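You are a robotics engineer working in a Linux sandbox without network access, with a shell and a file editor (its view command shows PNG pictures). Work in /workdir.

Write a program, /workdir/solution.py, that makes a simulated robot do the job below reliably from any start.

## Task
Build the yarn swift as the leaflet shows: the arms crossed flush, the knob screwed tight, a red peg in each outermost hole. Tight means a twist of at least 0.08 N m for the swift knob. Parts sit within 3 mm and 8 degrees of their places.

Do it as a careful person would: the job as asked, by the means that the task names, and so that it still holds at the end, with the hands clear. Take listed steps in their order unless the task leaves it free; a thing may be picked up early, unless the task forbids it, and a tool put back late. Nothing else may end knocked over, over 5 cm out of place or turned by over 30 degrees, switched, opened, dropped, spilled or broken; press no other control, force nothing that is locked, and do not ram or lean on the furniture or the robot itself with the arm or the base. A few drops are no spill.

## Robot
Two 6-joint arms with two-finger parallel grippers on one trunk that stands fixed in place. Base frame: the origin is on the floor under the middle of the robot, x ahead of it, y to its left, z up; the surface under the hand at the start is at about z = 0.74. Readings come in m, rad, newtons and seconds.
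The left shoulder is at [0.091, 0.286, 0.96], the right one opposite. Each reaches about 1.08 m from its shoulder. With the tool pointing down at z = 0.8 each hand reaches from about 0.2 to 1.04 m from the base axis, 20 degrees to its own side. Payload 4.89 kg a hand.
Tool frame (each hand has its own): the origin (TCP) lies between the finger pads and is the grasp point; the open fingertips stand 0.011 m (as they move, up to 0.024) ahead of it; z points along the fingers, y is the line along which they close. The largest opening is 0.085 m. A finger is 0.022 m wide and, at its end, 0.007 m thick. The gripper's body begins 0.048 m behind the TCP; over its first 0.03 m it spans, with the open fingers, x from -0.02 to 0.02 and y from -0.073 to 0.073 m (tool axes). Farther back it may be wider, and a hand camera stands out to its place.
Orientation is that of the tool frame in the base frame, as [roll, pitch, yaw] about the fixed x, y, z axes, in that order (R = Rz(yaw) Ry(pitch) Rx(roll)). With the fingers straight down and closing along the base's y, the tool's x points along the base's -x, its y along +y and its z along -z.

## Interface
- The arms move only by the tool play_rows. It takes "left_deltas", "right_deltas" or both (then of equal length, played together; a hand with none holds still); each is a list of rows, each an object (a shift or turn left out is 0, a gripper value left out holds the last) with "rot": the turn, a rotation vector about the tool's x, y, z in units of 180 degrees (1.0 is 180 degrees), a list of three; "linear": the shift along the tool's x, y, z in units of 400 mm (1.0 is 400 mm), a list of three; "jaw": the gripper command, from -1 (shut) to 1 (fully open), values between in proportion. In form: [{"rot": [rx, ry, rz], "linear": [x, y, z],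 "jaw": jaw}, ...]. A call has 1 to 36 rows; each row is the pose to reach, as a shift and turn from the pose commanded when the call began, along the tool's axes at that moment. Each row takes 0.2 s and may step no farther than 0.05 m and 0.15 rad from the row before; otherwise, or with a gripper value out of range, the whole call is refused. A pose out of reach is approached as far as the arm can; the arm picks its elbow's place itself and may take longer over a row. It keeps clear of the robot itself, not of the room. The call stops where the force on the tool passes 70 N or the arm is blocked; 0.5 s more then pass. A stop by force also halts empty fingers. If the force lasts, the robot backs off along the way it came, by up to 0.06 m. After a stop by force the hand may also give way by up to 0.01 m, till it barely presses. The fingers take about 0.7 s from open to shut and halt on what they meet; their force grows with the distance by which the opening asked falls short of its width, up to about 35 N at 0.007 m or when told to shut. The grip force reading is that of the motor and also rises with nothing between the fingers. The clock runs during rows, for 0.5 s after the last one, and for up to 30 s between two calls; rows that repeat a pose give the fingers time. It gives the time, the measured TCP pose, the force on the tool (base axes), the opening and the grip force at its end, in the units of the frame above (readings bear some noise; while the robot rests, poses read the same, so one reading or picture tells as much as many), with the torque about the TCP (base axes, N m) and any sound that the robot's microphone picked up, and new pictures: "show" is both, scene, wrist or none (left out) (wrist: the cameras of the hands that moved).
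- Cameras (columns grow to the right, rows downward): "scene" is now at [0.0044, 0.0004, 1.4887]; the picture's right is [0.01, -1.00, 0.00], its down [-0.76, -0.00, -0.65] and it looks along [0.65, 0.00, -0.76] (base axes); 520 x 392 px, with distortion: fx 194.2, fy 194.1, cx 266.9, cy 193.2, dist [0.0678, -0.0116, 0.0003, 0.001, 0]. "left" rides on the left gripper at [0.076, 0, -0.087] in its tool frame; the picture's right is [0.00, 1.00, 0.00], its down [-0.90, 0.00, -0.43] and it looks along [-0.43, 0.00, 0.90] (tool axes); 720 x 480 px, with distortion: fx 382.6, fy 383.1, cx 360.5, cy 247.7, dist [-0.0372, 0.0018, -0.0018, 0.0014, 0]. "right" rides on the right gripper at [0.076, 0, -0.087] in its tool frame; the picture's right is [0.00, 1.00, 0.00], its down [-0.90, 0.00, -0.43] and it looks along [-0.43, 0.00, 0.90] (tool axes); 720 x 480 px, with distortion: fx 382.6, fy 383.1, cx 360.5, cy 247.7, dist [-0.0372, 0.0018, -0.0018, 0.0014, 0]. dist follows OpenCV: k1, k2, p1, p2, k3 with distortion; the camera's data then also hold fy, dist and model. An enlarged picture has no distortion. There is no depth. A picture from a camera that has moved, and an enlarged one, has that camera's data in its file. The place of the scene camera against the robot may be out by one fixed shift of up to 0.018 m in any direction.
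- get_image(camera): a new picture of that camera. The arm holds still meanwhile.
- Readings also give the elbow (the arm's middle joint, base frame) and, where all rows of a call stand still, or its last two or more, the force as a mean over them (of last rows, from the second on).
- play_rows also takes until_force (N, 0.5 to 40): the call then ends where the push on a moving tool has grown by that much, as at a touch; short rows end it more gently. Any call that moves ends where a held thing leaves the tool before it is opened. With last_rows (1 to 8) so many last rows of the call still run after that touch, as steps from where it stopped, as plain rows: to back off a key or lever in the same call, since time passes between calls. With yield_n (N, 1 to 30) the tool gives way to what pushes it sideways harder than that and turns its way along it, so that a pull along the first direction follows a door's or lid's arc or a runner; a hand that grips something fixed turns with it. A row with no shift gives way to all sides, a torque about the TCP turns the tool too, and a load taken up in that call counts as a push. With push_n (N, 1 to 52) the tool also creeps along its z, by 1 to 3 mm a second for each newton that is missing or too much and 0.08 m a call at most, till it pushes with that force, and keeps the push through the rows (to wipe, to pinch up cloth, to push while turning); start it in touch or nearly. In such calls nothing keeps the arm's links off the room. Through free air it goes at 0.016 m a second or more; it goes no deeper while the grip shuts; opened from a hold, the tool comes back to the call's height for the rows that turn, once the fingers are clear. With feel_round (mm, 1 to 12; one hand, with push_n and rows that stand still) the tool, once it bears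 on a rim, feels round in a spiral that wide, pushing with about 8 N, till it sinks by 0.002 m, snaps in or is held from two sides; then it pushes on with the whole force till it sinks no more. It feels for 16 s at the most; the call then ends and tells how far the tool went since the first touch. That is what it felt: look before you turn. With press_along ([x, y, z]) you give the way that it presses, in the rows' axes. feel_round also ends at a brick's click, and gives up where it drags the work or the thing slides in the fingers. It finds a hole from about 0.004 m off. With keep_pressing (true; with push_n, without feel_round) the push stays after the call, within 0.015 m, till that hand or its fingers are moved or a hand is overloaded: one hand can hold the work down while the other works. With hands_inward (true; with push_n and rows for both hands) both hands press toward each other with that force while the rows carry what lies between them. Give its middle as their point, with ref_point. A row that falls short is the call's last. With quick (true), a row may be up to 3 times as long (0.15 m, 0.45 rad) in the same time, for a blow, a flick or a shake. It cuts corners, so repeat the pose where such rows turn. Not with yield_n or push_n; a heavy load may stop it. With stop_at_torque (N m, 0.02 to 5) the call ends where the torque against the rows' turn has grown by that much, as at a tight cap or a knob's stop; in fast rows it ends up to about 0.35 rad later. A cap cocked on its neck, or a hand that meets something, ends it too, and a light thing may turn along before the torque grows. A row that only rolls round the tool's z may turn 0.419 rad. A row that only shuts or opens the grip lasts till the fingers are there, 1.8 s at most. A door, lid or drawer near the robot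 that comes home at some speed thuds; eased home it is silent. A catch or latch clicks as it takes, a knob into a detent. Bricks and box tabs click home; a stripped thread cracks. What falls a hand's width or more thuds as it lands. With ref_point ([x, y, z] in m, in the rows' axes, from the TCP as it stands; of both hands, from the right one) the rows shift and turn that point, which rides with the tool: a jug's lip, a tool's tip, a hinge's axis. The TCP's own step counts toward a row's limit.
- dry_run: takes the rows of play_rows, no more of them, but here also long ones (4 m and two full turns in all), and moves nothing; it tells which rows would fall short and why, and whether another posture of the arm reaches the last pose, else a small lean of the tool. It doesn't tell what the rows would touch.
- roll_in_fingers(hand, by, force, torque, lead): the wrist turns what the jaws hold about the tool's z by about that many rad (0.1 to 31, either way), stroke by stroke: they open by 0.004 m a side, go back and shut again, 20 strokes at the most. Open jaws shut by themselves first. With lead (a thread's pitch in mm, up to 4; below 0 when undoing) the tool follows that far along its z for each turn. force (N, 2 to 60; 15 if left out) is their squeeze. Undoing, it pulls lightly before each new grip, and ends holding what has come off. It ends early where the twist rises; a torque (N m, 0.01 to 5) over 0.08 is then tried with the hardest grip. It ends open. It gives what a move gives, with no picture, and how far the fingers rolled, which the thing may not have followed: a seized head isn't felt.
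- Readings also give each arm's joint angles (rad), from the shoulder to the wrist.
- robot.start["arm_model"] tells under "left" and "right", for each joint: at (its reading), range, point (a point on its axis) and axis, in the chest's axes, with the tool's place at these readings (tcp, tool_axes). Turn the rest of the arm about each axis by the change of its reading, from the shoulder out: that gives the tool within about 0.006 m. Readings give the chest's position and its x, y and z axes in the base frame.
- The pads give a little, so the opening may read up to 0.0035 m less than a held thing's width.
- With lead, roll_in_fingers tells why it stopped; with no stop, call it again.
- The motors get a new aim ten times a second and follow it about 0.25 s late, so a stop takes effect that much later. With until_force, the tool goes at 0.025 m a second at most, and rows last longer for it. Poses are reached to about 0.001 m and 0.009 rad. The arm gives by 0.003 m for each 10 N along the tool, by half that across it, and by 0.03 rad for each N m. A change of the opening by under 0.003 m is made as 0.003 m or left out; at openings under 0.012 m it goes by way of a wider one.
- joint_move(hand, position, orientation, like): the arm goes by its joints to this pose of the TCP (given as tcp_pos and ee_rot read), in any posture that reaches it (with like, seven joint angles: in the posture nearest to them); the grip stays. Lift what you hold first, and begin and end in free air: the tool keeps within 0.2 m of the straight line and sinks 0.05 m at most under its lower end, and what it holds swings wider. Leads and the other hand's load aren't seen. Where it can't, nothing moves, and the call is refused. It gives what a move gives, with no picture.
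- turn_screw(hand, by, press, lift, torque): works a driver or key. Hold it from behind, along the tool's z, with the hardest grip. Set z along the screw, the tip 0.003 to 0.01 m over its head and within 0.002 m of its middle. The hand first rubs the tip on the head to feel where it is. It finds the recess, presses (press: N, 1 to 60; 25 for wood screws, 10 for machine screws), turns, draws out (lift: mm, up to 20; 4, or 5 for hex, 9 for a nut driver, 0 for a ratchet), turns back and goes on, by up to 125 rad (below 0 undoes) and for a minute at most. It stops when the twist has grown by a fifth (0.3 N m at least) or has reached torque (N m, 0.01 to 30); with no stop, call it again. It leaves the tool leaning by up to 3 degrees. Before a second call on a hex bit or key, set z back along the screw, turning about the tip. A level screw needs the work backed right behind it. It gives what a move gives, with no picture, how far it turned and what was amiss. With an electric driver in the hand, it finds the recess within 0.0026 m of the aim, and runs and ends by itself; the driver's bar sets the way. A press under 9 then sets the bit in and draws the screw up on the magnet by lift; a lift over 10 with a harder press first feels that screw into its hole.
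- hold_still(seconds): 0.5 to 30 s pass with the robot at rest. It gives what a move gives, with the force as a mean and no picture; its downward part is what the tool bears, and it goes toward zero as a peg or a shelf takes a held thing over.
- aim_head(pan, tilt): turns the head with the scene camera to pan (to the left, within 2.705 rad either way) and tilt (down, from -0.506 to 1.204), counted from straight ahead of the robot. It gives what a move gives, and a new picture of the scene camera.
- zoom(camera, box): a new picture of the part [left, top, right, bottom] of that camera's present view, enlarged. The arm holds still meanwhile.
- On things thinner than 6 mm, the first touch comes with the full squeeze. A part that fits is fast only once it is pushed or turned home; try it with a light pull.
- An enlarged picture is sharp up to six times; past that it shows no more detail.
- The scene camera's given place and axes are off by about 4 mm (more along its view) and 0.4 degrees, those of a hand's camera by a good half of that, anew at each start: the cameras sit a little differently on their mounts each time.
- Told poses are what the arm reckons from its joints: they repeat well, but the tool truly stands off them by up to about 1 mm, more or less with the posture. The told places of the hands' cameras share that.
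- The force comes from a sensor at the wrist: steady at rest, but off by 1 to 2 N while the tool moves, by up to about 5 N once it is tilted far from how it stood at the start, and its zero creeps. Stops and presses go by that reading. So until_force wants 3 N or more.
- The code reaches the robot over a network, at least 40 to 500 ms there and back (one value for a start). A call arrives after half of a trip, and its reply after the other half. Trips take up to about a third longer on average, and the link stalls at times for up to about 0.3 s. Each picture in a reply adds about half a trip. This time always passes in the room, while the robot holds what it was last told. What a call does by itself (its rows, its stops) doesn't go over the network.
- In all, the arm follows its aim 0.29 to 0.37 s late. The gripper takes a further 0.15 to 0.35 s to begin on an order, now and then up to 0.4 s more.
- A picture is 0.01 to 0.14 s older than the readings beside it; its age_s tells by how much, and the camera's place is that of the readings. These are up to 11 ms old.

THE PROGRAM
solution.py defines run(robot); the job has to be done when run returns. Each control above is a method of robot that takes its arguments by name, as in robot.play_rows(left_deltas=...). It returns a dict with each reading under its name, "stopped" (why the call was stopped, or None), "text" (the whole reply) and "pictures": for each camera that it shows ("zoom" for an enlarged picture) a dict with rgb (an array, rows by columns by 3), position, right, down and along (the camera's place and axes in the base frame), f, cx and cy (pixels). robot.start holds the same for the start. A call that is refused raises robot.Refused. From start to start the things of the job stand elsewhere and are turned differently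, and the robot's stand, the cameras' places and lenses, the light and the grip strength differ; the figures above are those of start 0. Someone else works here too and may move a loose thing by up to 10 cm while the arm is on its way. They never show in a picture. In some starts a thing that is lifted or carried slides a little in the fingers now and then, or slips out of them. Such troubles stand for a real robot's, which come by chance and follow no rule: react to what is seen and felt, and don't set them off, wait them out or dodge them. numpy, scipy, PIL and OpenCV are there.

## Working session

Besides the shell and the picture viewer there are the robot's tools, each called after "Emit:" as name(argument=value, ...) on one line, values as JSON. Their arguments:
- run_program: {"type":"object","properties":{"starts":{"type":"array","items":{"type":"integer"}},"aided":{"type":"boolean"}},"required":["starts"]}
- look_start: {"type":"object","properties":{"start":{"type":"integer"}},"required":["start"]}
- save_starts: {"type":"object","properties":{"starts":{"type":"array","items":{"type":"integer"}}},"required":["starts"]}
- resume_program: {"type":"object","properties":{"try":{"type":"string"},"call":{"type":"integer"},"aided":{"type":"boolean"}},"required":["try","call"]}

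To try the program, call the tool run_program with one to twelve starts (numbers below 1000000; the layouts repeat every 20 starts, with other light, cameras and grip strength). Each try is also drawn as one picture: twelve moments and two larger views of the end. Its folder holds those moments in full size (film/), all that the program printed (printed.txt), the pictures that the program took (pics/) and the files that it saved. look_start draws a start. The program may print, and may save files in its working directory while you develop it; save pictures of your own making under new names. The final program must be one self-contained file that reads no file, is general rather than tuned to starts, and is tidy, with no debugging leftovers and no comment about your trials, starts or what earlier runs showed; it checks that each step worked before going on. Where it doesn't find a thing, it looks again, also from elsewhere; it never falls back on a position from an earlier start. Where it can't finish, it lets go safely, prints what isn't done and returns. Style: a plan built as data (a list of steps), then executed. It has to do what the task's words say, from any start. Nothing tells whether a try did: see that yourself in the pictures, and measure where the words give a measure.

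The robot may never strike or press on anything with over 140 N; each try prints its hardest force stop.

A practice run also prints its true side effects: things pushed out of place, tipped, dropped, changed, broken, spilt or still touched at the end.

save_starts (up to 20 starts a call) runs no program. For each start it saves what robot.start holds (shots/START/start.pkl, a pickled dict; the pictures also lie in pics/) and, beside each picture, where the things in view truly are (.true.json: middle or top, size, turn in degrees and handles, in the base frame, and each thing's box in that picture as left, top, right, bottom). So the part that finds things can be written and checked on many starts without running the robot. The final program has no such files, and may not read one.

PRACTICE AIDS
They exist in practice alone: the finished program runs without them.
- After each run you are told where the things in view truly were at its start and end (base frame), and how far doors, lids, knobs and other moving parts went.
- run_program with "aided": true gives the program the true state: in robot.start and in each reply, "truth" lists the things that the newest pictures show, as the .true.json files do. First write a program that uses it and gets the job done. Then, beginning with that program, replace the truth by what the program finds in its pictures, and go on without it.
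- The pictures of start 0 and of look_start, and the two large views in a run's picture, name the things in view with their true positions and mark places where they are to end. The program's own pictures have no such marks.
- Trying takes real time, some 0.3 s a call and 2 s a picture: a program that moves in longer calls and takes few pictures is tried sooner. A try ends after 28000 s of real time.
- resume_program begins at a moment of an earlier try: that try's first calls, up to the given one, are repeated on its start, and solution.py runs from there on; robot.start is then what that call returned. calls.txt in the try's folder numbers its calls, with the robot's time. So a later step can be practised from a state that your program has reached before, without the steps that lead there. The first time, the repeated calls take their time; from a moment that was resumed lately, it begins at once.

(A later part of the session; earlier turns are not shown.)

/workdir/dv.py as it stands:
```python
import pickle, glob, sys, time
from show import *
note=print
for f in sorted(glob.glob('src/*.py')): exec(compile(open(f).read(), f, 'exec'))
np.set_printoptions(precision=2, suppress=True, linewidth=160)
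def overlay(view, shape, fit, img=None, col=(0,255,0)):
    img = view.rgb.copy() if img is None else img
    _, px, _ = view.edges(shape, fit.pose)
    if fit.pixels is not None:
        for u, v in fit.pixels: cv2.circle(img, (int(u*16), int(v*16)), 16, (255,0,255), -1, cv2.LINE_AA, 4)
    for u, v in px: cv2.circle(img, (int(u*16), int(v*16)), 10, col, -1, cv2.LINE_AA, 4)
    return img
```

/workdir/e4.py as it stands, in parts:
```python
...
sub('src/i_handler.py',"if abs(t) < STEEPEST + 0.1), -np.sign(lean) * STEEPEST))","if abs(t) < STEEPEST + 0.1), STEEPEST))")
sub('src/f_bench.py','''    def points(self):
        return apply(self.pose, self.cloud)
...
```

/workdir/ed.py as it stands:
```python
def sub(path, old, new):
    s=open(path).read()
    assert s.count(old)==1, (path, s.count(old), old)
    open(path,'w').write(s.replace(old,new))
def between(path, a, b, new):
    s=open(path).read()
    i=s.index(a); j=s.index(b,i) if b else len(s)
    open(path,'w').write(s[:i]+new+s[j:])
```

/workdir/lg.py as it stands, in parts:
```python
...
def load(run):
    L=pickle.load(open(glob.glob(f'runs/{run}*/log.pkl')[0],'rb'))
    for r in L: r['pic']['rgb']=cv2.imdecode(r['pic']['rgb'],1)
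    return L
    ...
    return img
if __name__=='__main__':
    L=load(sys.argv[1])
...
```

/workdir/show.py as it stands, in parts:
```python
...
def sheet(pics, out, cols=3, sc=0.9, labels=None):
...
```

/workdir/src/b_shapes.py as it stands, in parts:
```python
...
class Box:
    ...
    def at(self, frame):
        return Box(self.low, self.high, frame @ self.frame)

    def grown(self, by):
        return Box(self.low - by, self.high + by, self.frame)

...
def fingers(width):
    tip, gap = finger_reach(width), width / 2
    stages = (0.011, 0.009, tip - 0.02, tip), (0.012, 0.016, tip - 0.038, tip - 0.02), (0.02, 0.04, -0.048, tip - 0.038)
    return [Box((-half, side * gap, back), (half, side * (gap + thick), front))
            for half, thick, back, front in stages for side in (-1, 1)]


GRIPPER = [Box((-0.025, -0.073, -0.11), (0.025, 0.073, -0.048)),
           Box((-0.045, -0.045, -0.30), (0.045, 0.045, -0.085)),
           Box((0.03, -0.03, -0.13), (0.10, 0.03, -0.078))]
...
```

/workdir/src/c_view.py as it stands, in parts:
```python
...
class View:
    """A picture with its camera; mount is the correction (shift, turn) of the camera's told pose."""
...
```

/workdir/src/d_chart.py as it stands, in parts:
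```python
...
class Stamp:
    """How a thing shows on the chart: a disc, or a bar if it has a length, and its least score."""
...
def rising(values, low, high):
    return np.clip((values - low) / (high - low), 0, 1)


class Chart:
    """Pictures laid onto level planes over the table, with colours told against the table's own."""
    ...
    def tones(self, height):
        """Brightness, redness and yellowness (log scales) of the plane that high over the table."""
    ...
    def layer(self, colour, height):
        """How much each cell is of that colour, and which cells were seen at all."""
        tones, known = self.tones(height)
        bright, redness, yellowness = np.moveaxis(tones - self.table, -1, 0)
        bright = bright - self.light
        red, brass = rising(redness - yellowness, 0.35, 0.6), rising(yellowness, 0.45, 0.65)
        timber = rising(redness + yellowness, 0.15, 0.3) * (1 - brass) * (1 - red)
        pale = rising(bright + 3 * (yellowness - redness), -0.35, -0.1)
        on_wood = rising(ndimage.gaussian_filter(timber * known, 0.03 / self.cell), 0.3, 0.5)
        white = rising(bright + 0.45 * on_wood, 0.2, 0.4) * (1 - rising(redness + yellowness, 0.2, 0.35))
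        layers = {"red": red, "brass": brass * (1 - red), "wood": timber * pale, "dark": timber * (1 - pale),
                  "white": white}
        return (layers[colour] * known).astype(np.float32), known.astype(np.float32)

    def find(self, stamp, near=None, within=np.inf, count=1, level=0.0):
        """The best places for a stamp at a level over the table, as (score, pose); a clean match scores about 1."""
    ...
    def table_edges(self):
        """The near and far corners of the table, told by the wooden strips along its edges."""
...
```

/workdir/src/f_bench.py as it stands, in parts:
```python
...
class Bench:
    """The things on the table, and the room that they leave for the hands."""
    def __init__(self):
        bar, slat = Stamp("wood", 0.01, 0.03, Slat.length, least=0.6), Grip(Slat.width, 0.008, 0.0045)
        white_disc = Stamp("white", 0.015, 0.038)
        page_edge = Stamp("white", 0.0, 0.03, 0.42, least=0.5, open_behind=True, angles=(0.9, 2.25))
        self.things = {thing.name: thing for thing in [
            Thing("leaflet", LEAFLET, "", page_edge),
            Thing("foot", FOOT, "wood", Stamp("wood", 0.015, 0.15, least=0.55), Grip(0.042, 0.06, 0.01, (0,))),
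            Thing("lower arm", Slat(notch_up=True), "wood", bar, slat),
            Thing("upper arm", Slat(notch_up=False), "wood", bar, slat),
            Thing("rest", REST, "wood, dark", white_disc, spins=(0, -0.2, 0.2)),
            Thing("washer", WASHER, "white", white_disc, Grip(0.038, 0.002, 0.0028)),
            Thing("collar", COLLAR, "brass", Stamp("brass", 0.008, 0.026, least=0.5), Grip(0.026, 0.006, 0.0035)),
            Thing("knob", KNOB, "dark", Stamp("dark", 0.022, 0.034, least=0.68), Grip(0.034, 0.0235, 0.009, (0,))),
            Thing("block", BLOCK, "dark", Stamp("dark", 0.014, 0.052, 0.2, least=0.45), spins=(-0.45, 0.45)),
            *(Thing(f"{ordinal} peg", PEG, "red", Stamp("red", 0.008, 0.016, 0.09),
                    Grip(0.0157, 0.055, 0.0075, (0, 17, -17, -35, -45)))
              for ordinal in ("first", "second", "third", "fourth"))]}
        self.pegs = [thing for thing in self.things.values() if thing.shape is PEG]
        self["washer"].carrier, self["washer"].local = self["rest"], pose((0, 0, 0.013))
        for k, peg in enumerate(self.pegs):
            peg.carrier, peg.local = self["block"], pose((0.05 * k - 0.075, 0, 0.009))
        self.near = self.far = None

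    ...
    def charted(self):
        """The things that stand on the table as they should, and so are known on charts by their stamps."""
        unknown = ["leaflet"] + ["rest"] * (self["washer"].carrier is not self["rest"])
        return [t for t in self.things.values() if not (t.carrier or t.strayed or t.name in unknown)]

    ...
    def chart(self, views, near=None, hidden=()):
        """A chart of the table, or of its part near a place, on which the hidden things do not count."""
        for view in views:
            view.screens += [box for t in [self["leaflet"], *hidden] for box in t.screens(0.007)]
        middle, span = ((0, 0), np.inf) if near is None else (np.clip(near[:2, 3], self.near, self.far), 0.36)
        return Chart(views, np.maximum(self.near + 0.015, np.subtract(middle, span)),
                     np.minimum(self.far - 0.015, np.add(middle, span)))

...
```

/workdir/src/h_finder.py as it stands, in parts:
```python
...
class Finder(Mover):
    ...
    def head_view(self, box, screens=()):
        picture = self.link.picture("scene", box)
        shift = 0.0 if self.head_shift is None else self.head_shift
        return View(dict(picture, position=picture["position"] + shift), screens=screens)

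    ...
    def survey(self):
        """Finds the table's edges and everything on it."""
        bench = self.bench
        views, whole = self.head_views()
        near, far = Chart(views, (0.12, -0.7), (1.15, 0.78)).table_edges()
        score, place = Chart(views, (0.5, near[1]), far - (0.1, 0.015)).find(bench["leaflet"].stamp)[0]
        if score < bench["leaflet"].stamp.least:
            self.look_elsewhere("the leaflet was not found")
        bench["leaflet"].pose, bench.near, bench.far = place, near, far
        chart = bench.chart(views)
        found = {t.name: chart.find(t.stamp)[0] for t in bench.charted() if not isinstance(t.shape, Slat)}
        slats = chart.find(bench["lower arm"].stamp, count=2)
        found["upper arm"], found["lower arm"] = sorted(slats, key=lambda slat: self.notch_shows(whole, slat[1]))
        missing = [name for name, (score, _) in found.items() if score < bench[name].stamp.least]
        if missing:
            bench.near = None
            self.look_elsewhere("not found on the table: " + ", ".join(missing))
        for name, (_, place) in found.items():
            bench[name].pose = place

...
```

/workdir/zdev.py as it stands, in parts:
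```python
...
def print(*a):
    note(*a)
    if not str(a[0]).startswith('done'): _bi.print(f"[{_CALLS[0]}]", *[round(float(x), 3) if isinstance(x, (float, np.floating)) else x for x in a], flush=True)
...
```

Emit:
run_program(starts=[65,66,69,72], aided=true)

```text
start 65: the program ran to its end; ended at 1576 s after 642 calls; force stops 0; side effects: none; picture: runs/029_start65/film.png
truly, at the start (base frame, m): 
truly, at the end (base frame, m): swift foot middle [0.481, 0.026, 0.797], turned 10.0 degrees; swift arm middle [0.481, 0.026, 0.822], turned -56.0 degrees; swift arm middle [0.481, 0.026, 0.822], turned -145.0 degrees; red swift peg middle [0.547, 0.354, 0.799], turned -71.0 degrees; red swift peg middle [0.563, 0.306, 0.799], turned -71.0 degrees; red swift peg middle [0.612, -0.07, 0.748], turned 42.0 degrees; red swift peg middle [0.387, 0.168, 0.864], turned 67.0 degrees; brass collar middle [0.481, 0.026, 0.836], turned -3.0 degrees; swift knob middle [0.481, 0.026, 0.86], turned 25.0 degrees
d
[297] screw the knob tight: the knob slipped out of the fingers
[307]    located knob 0.707 [ 0.421 -0.168  0.726] [-0.077 -0.097  0.992]
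[322]    STOP roll_in_fingers the grip shut on nothing
[325] screw the knob tight: the knob does not sit in its place
[334]    located knob 0.604 [0.53  0.053 0.846] [-0.879 -0.476  0.027]
[354]    located knob 0.821 [ 0.432 -0.195  0.74 ] [-0.078  0.035  0.996]
[438]    SABOTAGE first peg 0.86 -0.08 0.03 [0.403 0.171 0.925]
[440] set the first peg: the first peg slipped out of the fingers
[450]    located first peg 0.678 [0.438 0.194 0.748] [ 0.922  0.387 -0.014]
[471]    located first peg 0.864 [ 0.44  -0.18   0.749] [ 0.009 -1.    -0.021]
[486]    SLID first peg 0.628 [-0.089 -0.121  5.415] [0.    0.009 0.   ]
[490] set the first peg: the first peg missed its hole
[495]    SLID first peg 0.664 [ 1.209 -0.188  5.169] [-0.006  0.067  0.   ]
[503] set the first peg: the first peg does not sit in its place
[514]    located first peg 0.798 [0.401 0.116 0.749] [-0.998  0.063 -0.018]
[525] set the first peg: the first peg slipped out of the fingers
[537]    located first peg 0.826 [0.399 0.113 0.748] [-0.997  0.069 -0.017]
[582]    SABOTAGE second peg 0.7 -0.06 0.03 [ 0.574 -0.018  0.924]
[583]    SOUND heard: thud
[584] set the second peg: the second peg slipped out of the fingers
[593]    located second peg 0.728 [ 0.578 -0.032  0.75 ] [ 0.671 -0.741 -0.028]
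[593] set the second peg: the second peg lies where no hand can grip it
[601]    located second peg 0.658 [ 0.578 -0.032  0.749] [ 0.672 -0.741 -0.024]
[601] set the second peg: the second peg lies where no hand can grip it
[609]    located second peg 0.759 [ 0.578 -0.032  0.749] [ 0.672 -0.74  -0.024]
[609] set the second peg: the second peg lies where no hand can grip it
[617]    located second peg 0.708 [ 0.578 -0.032  0.749] [ 0.671 -0.741 -0.023]
[617] set the second peg: the second peg lies where no hand can grip it
[625]    located second peg 0.696 [ 0.578 -0.032  0.749] [ 0.671 -0.741 -0.026]
[625] set the second peg: the second peg lies where no hand can grip it
[633]    located second peg 0.75 [ 0.578 -0.032  0.749] [ 0.671 -0.741 -0.025]
[633] set the second peg: the second peg lies where no hand can grip it
[641]    located second peg 0.691 [ 0.578 -0.032  0.749] [ 0.672 -0.74  -0.028]
[641] set the second peg: the second peg lies where no hand can grip it
[642] not done: set the second peg; set the third peg; set the fourth peg
[642] t 1576.3 cpu 96.462

start 66: the program ran to its end; ended at 628 s after 285 calls; force stops 0; side effects: none; picture: runs/029_start66/film.png
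truly, at the start (base frame, m): 
truly, at the end (base frame, m): swift foot middle [0.566, 0.1, 0.797], turned 61.0 degrees; swift arm middle [0.566, 0.1, 0.822], turned -180.0 degrees; swift arm middle [0.566, 0.101, 0.822], turned 90.0 degrees; red swift peg middle [0.723, 0.375, 0.799], turned -118.0 degrees; red swift peg middle [0.7, 0.331, 0.799], turned -118.0 degrees; red swift peg middle [0.676, 0.287, 0.799], turned -118.0 degrees; red swift peg middle [0.653, 0.243, 0.799], turned -118.0 degrees; brass collar middle [0.565, 0.1, 0.836], turned 100.0 degrees; swift knob middle [0.777, 0.051, 0.759], turned 95.0 degrees
[61]    SABOTAGE washer 0.3 -0.02 0.03 [ 0.63  -0.104  0.879]
[62]    SOUND heard: thud
[63] put the washer on the spindle: the washer slipped out of the fingers
[77]    located washer 0.877 [0.643 0.046 0.74 ] [-0.063  0.043  0.997]
[77] put the washer on the spindle: the washer lies where no hand can grip it
[85]    located washer 0.878 [0.643 0.046 0.74 ] [0. 0. 1.]
[180]    SABOTAGE collar 0.32 0.05 0.03 [0.424 0.043 0.885]
[181]    SOUND heard: thud
[182] put on the collar: the collar slipped out of the fingers
[190]    located collar 0.733 [0.42  0.051 0.74 ] [0. 0. 1.]
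[222]    SABOTAGE knob 0.84 -0.02 0.05 [0.583 0.073 0.907]
[224] screw the knob tight: the knob slipped out of the fingers
[236]    located knob 0.676 [0.794 0.054 0.762] [-0.967 -0.124 -0.221]
[236] screw the knob tight: the knob lies where no hand can grip it
[244]    located knob 0.561 [0.793 0.054 0.76 ] [-0.985 -0.111 -0.134]
[244] screw the knob tight: the knob lies where no hand can grip it
[252]    located knob 0.648 [0.793 0.054 0.763] [-0.957 -0.132 -0.258]
[252] screw the knob tight: the knob lies where no hand can grip it
[260]    located knob 0.591 [0.793 0.055 0.764] [-0.953 -0.139 -0.271]
[260] screw the knob tight: the knob lies where no hand can grip it
[268]    located knob 0.574 [0.794 0.054 0.76 ] [-0.984 -0.125 -0.127]
[268] screw the knob tight: the knob lies where no hand can grip it
[276]    located knob 0.634 [0.793 0.054 0.763] [-0.956 -0.134 -0.262]
[276] screw the knob tight: the knob lies where no hand can grip it
[284]    located knob 0.587 [0.794 0.054 0.76 ] [-0.983 -0.117 -0.14 ]
[284] screw the knob tight: the knob lies where no hand can grip it
[285] not done: screw the knob tight; set the first peg; set the second peg; set the third peg; set the fourth peg
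[285] t 627.6 cpu 59.668

start 69: the program ran to its end; ended at 96 s after 66 calls; force stops 0; side effects: none; picture: runs/029_start69/film.png
truly, at the start (base frame, m): 
truly, at the end (base frame, m): 
[8] find the parts: the leaflet was not found
[16] find the parts: the leaflet was not found
[24] find the parts: the leaflet was not found
[32] find the parts: the leaflet was not found
[40] find the parts: the leaflet was not found
[48] find the parts: the leaflet was not found
[56] find the parts: the leaflet was not found
[64] find the parts: the leaflet was not found
[66] not done: find the parts; calibrate the left camera; calibrate the right camera; stand the foot where the arms have room; put the washer on the spindle; put on the arm with its notch up; cross it with the arm with its notch down; put on the collar; screw the knob tight; set the first peg; set the second peg; set the third peg; set the fourth peg
[66] t 95.8 cpu 14.714

start 72: the program ran to its end; ended at 213 s after 132 calls; force stops 0; side effects: sw foot is still touched; picture: runs/029_start72/film.png
truly, at the start (base frame, m): 
truly, at the end (base frame, m): 
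[44]    SABOTAGE washer 0.48 -0.09 0.09 [ 0.684 -0.116  0.889]
[45]    SOUND heard: thud
[46] put the washer on the spindle: the washer slipped out of the fingers
[56]    located washer 0.786 [ 0.678 -0.119  0.74 ] [0. 0. 1.]
[70]    STOP play_rows stopped in row 19 (right hand): the held thing left the tool; the commanded pose is now the measured one
[70] put the washer on the spindle: the washer slipped out of the fingers
[82] put the washer on the spindle: the foot is not to be seen
[92] put the washer on the spindle: the foot is not to be seen
[102] put the washer on the spindle: the foot is not to be seen
[112] put the washer on the spindle: the foot is not to be seen
[122] put the washer on the spindle: the foot is not to be seen
[132] put the washer on the spindle: the foot is not to be seen
[132] not done: put the washer on the spindle; put on the arm with its notch up; cross it with the arm with its notch down; put on the collar; screw the knob tight; set the first peg; set the second peg; set the third peg; set the fourth peg
[132] t 211.6 cpu 23.917
```

```bash
cd /workdir; cat > t26.py <<'E'
# survey regression on logged head views: prints scores
from lg import *
import pickle
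from multiprocessing import Pool
def one(d):
    L=pickle.load(open(d+'/log.pkl','rb'))
    H=[r for r in L if r['pic']['position'][2]>1.4][:5]
    for r in H: r['pic']['rgb']=cv2.imdecode(r['pic']['rgb'],1)
    scr=[box.grown(0.01).at(T) for T,w,m,l in H[1]['hands'].values() for box in GRIPPER+fingers(w)]
    views=[View(r['pic'],screens=scr) for r in H[1:]]
    B=Bench(); near,far=Chart(views,(0.12,-0.7),(1.15,0.78)).table_edges()
    s,p=Chart(views,(0.5,near[1]),far-(0.1,0.015)).find(B['leaflet'].stamp)[0]
    B['leaflet'].pose,B.near,B.far=p,near,far
    c=B.chart(views); f={t.name:c.find(t.stamp,count=3 if t.stamp.length>.3 else 2) for t in B.charted() if t.name!='upper arm'}
    return d[5:]+' leaf %.2f '%s+' '.join(n[:4]+' '+'/'.join('%d'%(a*100) for a,_ in v) for n,v in f.items())
if __name__=='__main__':
    D=sorted(sum([glob.glob('runs/'+a+'*') for a in sys.argv[1:]],[]))
    for o in Pool(4).map(one,[d for d in D if glob.glob(d+'/log.pkl')]): print(o)
E
nproc; python t26.py 029 024 ; sed -n '/^6[4-9] /p;/^7[0-3] /p' runs/029_start72/trace.txt | cut -c1-130; python lg.py 029_start72 -c 66,67,68,71,72,73,74,75,76,77,78,79,80,81,82
```

```text
2
024_start37 leaf 0.81 foot 96/30 lowe 95/95/42 rest 92/30 coll 87/30 knob 88/60 bloc 72/30
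024_start38 leaf 0.89 foot 98/30 lowe 95/88/47 rest 90/54 coll 91/30 knob 96/66 bloc 70/30
024_start47 leaf 0.90 foot 93/30 lowe 93/90/65 rest 91/47 coll 87/30 knob 89/59 bloc 71/30
024_start50 leaf 0.91 foot 97/30 lowe 95/85/57 rest 88/30 coll 88/30 knob 95/58 bloc 70/30
024_start51 leaf 0.87 foot 97/30 lowe 95/91/41 rest 89/60 coll 81/30 knob 90/62 bloc 64/30
024_start55 leaf 0.85 foot 97/30 lowe 94/66/45 rest 87/30 coll 91/30 knob 88/61 bloc 72/30
024_start56 leaf 0.91 foot 89/30 lowe 90/87/46 rest 91/52 coll 88/30 knob 95/63 bloc 70/33
024_start59 leaf 0.88 foot 94/30 lowe 92/89/40 rest 90/61 coll 89/30 knob 91/62 bloc 72/33
029_start65 leaf 0.88 foot 98/30 lowe 96/95/62 rest 90/65 coll 89/30 knob 92/60 bloc 72/30
029_start66 leaf 0.85 foot 96/30 lowe 95/93/61 rest 90/68 coll 86/30 knob 93/60 bloc 70/30
029_start69 leaf 0.29 foot 96/33 lowe 96/92/46 rest 83/64 coll 86/30 knob 87/63 bloc 73/30
029_start72 leaf 0.87 foot 98/30 lowe 93/89/56 rest 87/30 coll 90/30 knob 92/58 bloc 70/36
64 126.2 play r [0.6773, -0.1193, 0.8936] [3.138, 0.0, -2.903] F[-0.1, 0.0, -0.2] T[0.0, -0.02, -0.03] w0.0377 g35.7 [] 
65 128.7 play r [0.6017, 0.0038, 0.9122] [-3.141, 0.009, -2.902] F[0.5, -0.3, -0.6] T[0.07, 0.05, 0.01] w0.0377 g35.5 [] 
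68 131.1 play r [0.602, 0.0049, 0.8821] [3.138, -0.003, -2.902] F[0.1, 0.0, -0.5] T[0.0, 0.01, 0.0] w0.0377 g35.8 [] 
69 132.2 play r [0.6017, 0.0051, 0.881] [3.138, -0.003, -2.902] F[-0.2, -0.3, -0.5] T[0.05, -0.04, 0.0] w0.0377 g35.8 [] 
70 136.6 play r [0.6014, 0.0048, 0.8637] [3.136, -0.01, -2.903] F[-0.1, 0.2, -0.1] T[-0.04, 0.0, 0.01] w0.0264 g0.0 [('until_force
71 137.9 play r [0.6011, 0.0053, 0.9234] [3.136, -0.012, -2.903] F[0.4, 0.0, -4.4] T[0.0, 0.06, 0.01] w0.0072 g35.6 [] 
72 142.6 play r [0.36, -0.3796, 1.22] [-3.142, 0.002, 3.14] F[0.7, 0.4, -4.6] T[-0.05, 0.09, 0.0] w0.0072 g35.9 [] 
73 146.6 play l [0.5756, 0.0197, 0.9898] [3.14, 0.003, 2.623] F[-0.3, 0.4, -0.4] T[-0.07, -0.04, 0.01] w0.0853 g0.0 [] 
```

View /workdir/pics/a.png

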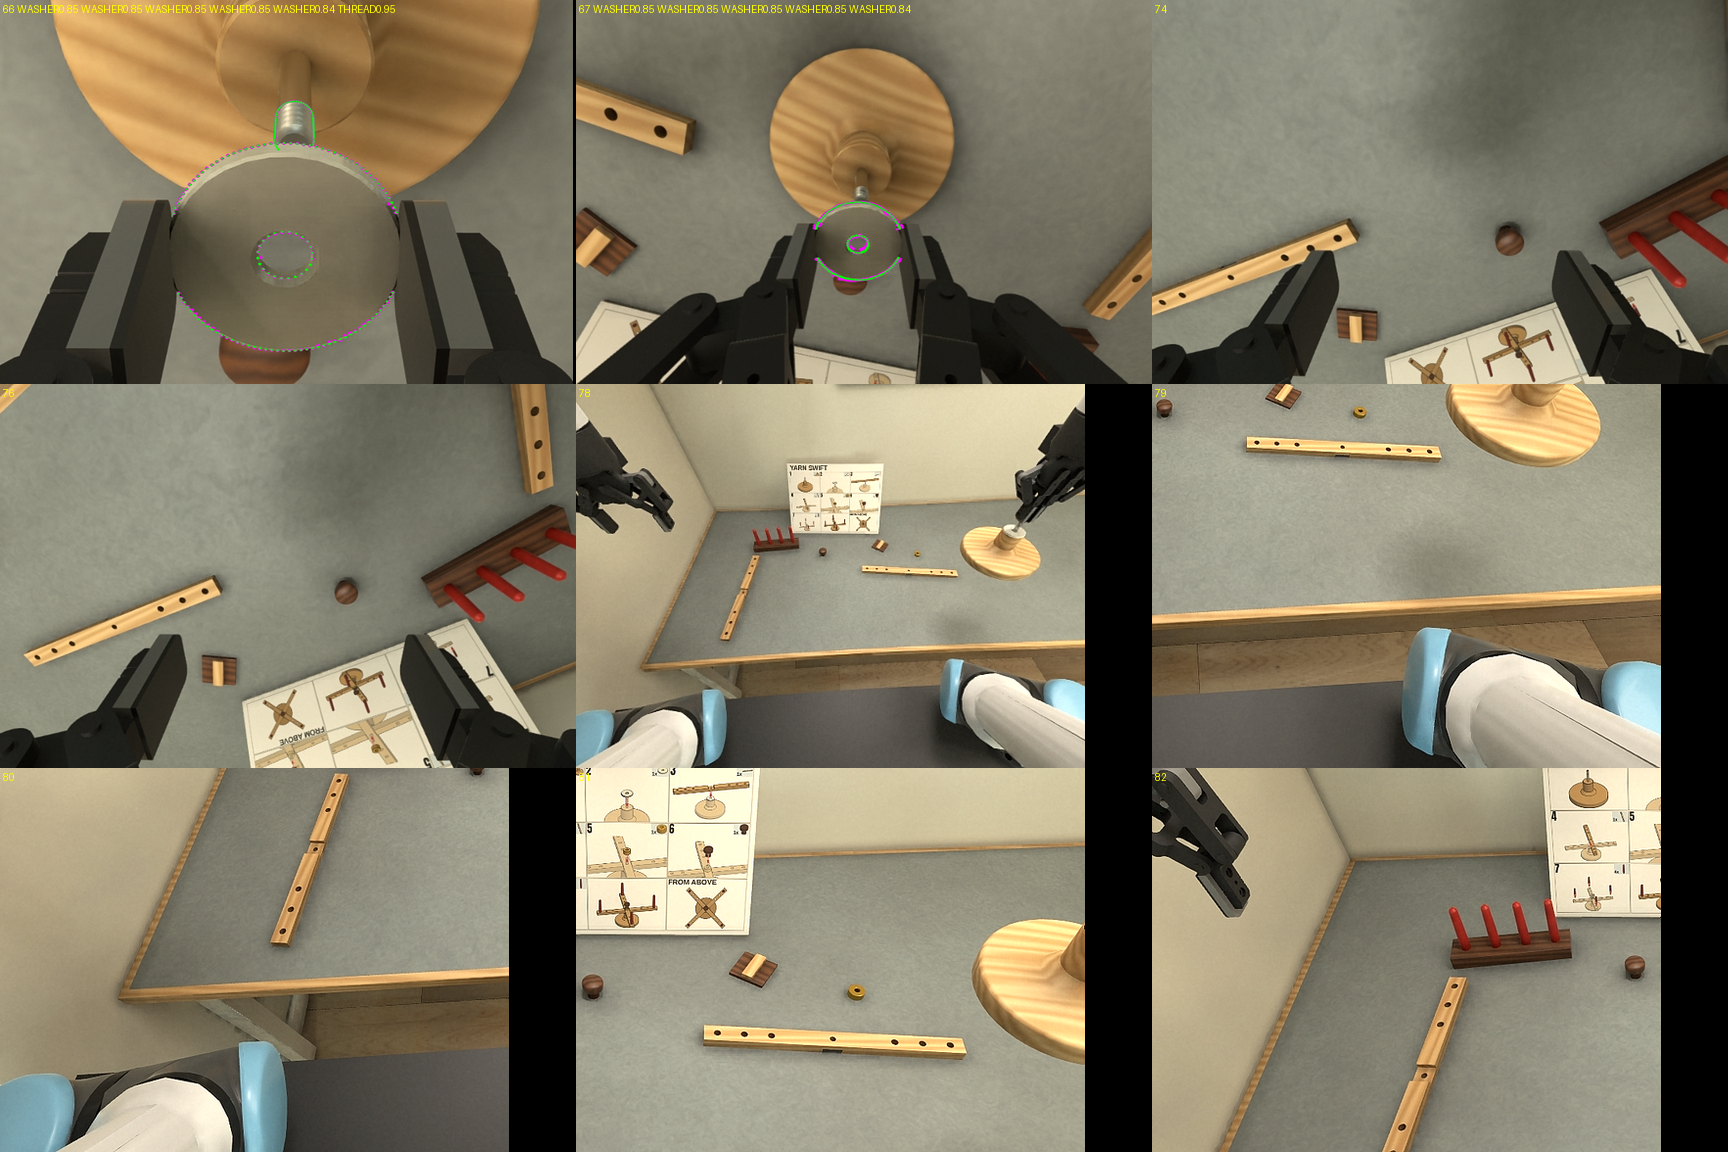

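```bash
cd /workdir; cat > t27.py <<'E'
from lg import *
import pickle
ims=[]
for d in sys.argv[1:]:
    L=pickle.load(open(glob.glob('runs/'+d+'*')[0]+'/log.pkl','rb'))
    H=[r for r in L if r['pic']['position'][2]>1.4][:5]
    for r in H: r['pic']['rgb']=cv2.imdecode(r['pic']['rgb'],1)
    views=[View(r['pic']) for r in H[1:]]
    near,far=Chart(views,(0.12,-0.7),(1.15,0.78)).table_edges()
    c=Chart(views,(0.5,near[1]),far-(0.1,0.015)); t,k=c.tones(0); t-=c.table
    m=(t[...,0]-c.light>.3)&k
    print(d,near,far,'table',c.table,'page',np.median(t[m],axis=0),c.find(Bench()['leaflet'].stamp)[0][0])
    ims+=[H[0]['pic']['rgb'],cv2.resize((np.dstack([c.layer('white',0)[0],c.layer('wood',0)[0],k*.3])*255).astype('u1')[::-1,::-1],(520,392))]
sheet(ims,'pics/a.png',cols=2,sc=.7)
E
python t27.py 029_start69 029_start72
```

```text
029_start69 [ 0.18 -0.7 ] [0.99 0.6 ] table [5.03 0.01 0.08] page [0.34 0.04 0.03] 0.29271948
029_start72 [ 0.27 -0.7 ] [1.06 0.57] table [4.77 0.01 0.12] page [0.44 0.05 0.03] 0.87304235
```

View /workdir/pics/a.png

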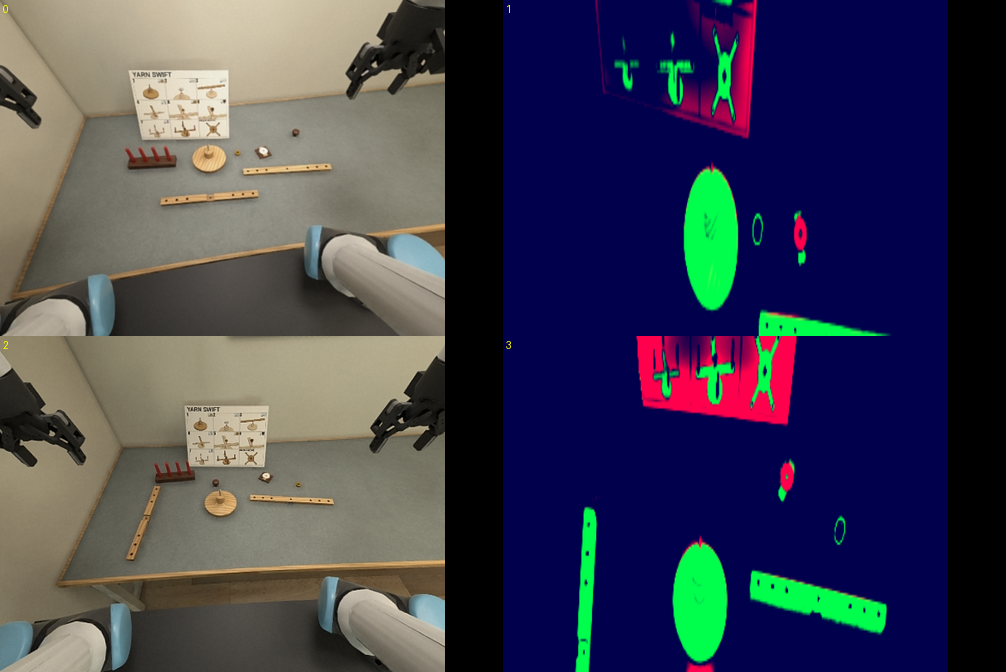

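```bash
cd /workdir; python - <<'E'
from ed import *
D='src/d_chart.py'
between(D,"        bright = bright - self.light\n","        return (layers[colour]",'''        paper, bright = rising(bright, 0.12, 0.3), bright - self.light
        red, brass = rising(redness - yellowness, 0.35, 0.6), rising(yellowness, 0.45, 0.65)
        timber = rising(redness + yellowness, 0.15, 0.3) * (1 - brass) * (1 - red)
        pale = rising(bright + 3 * (yellowness - redness), -0.35, -0.1)
        plain = 1 - rising(redness + yellowness, 0.22, 0.37)
        on_wood = rising(ndimage.gaussian_filter(timber * known, 0.03 / self.cell), 0.3, 0.5)
        layers = {"red": red, "brass": brass * (1 - red), "wood": timber * pale, "dark": timber * (1 - pale),
                  "white": plain * rising(bright + 0.45 * on_wood, 0.2, 0.4), "paper": plain * paper}
''')
sub('src/f_bench.py','Stamp("white", 0.0, 0.03, 0.42','Stamp("paper", 0.0, 0.03, 0.42')
E
python t26.py 018 021 022 023 024 025 026 029 | awk '{print $1,$3,$5,$7,$9,$11,$13,$15}' | sed 's/_start/:/' | paste - - ; python lg.py 029_start66 -c 227,228,229,230,231,232,233,234,235,236
```

```text
018:25 0.88 98/30 97/94/61 87/59 88/30 93/61 73/30	018:41 0.87 94/30 94/91/51 88/58 87/30 91/60 71/30
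021:26 0.92 91/30 95/91/49 93/54 83/30 92/60 68/30	021:29 0.86 97/30 95/90/41 89/56 89/30 88/64 73/30
021:32 0.88 97/30 91/89/50 89/30 91/30 89/60 70/36	021:33 0.87 94/30 96/95/41 90/68 87/30 96/66 69/30
021:34 0.87 89/30 94/89/50 93/30 89/30 88/67 69/30	021:37 0.88 96/30 95/95/42 92/30 87/30 88/59 72/30
021:38 0.90 98/30 95/88/47 90/54 91/30 96/66 70/30	021:46 0.91 97/30 95/93/41 92/67 81/30 90/59 71/30
022:45 0.89 98/30 96/94/46 91/64 91/30 92/61 71/30	022:49 0.81 97/30 96/93/39 87/53 88/30 87/65 74/30
022:52 0.88 97/30 94/88/60 93/31 88/30 92/61 70/36	023:40 0.88 94/30 93/92/48 89/30 85/30 88/59 72/30
023:42 0.91 93/30 94/87/63 91/35 91/30 85/60 71/30	023:43 0.90 96/30 87/68/56 89/32 89/30 96/59 70/30
023:44 0.90 94/30 94/91/52 87/43 90/30 99/61 72/30	023:47 0.91 93/30 93/90/65 91/49 87/30 89/60 71/30
023:48 0.90 95/30 95/92/62 88/60 93/30 91/61 69/30	024:37 0.88 96/30 95/95/42 92/30 87/30 88/60 72/30
024:38 0.90 98/30 95/88/47 90/54 91/30 96/66 70/30	024:47 0.91 93/30 93/90/65 91/49 87/30 89/59 71/30
024:50 0.91 97/30 95/85/57 88/30 88/30 95/58 70/30	024:51 0.90 97/30 95/91/41 89/60 81/30 90/62 64/30
024:55 0.90 97/30 94/66/45 88/30 91/30 88/61 72/30	024:56 0.91 89/30 90/87/46 91/52 88/30 95/63 70/33
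024:59 0.89 94/30 92/89/40 90/61 89/30 91/62 72/33	025:53 0.85 98/30 96/93/40 87/65 83/30 94/63 72/30
026:54 0.89 93/30 93/88/43 89/30 90/30 89/65 70/30	029:65 0.88 98/30 96/95/62 90/65 89/30 92/60 72/30
029:66 0.89 96/30 95/93/61 90/68 86/30 93/60 70/30	029:69 0.74 96/30 96/92/46 82/58 86/30 87/63 73/30
029:72 0.88 98/30 93/89/56 87/30 90/30 92/58 70/36	
```

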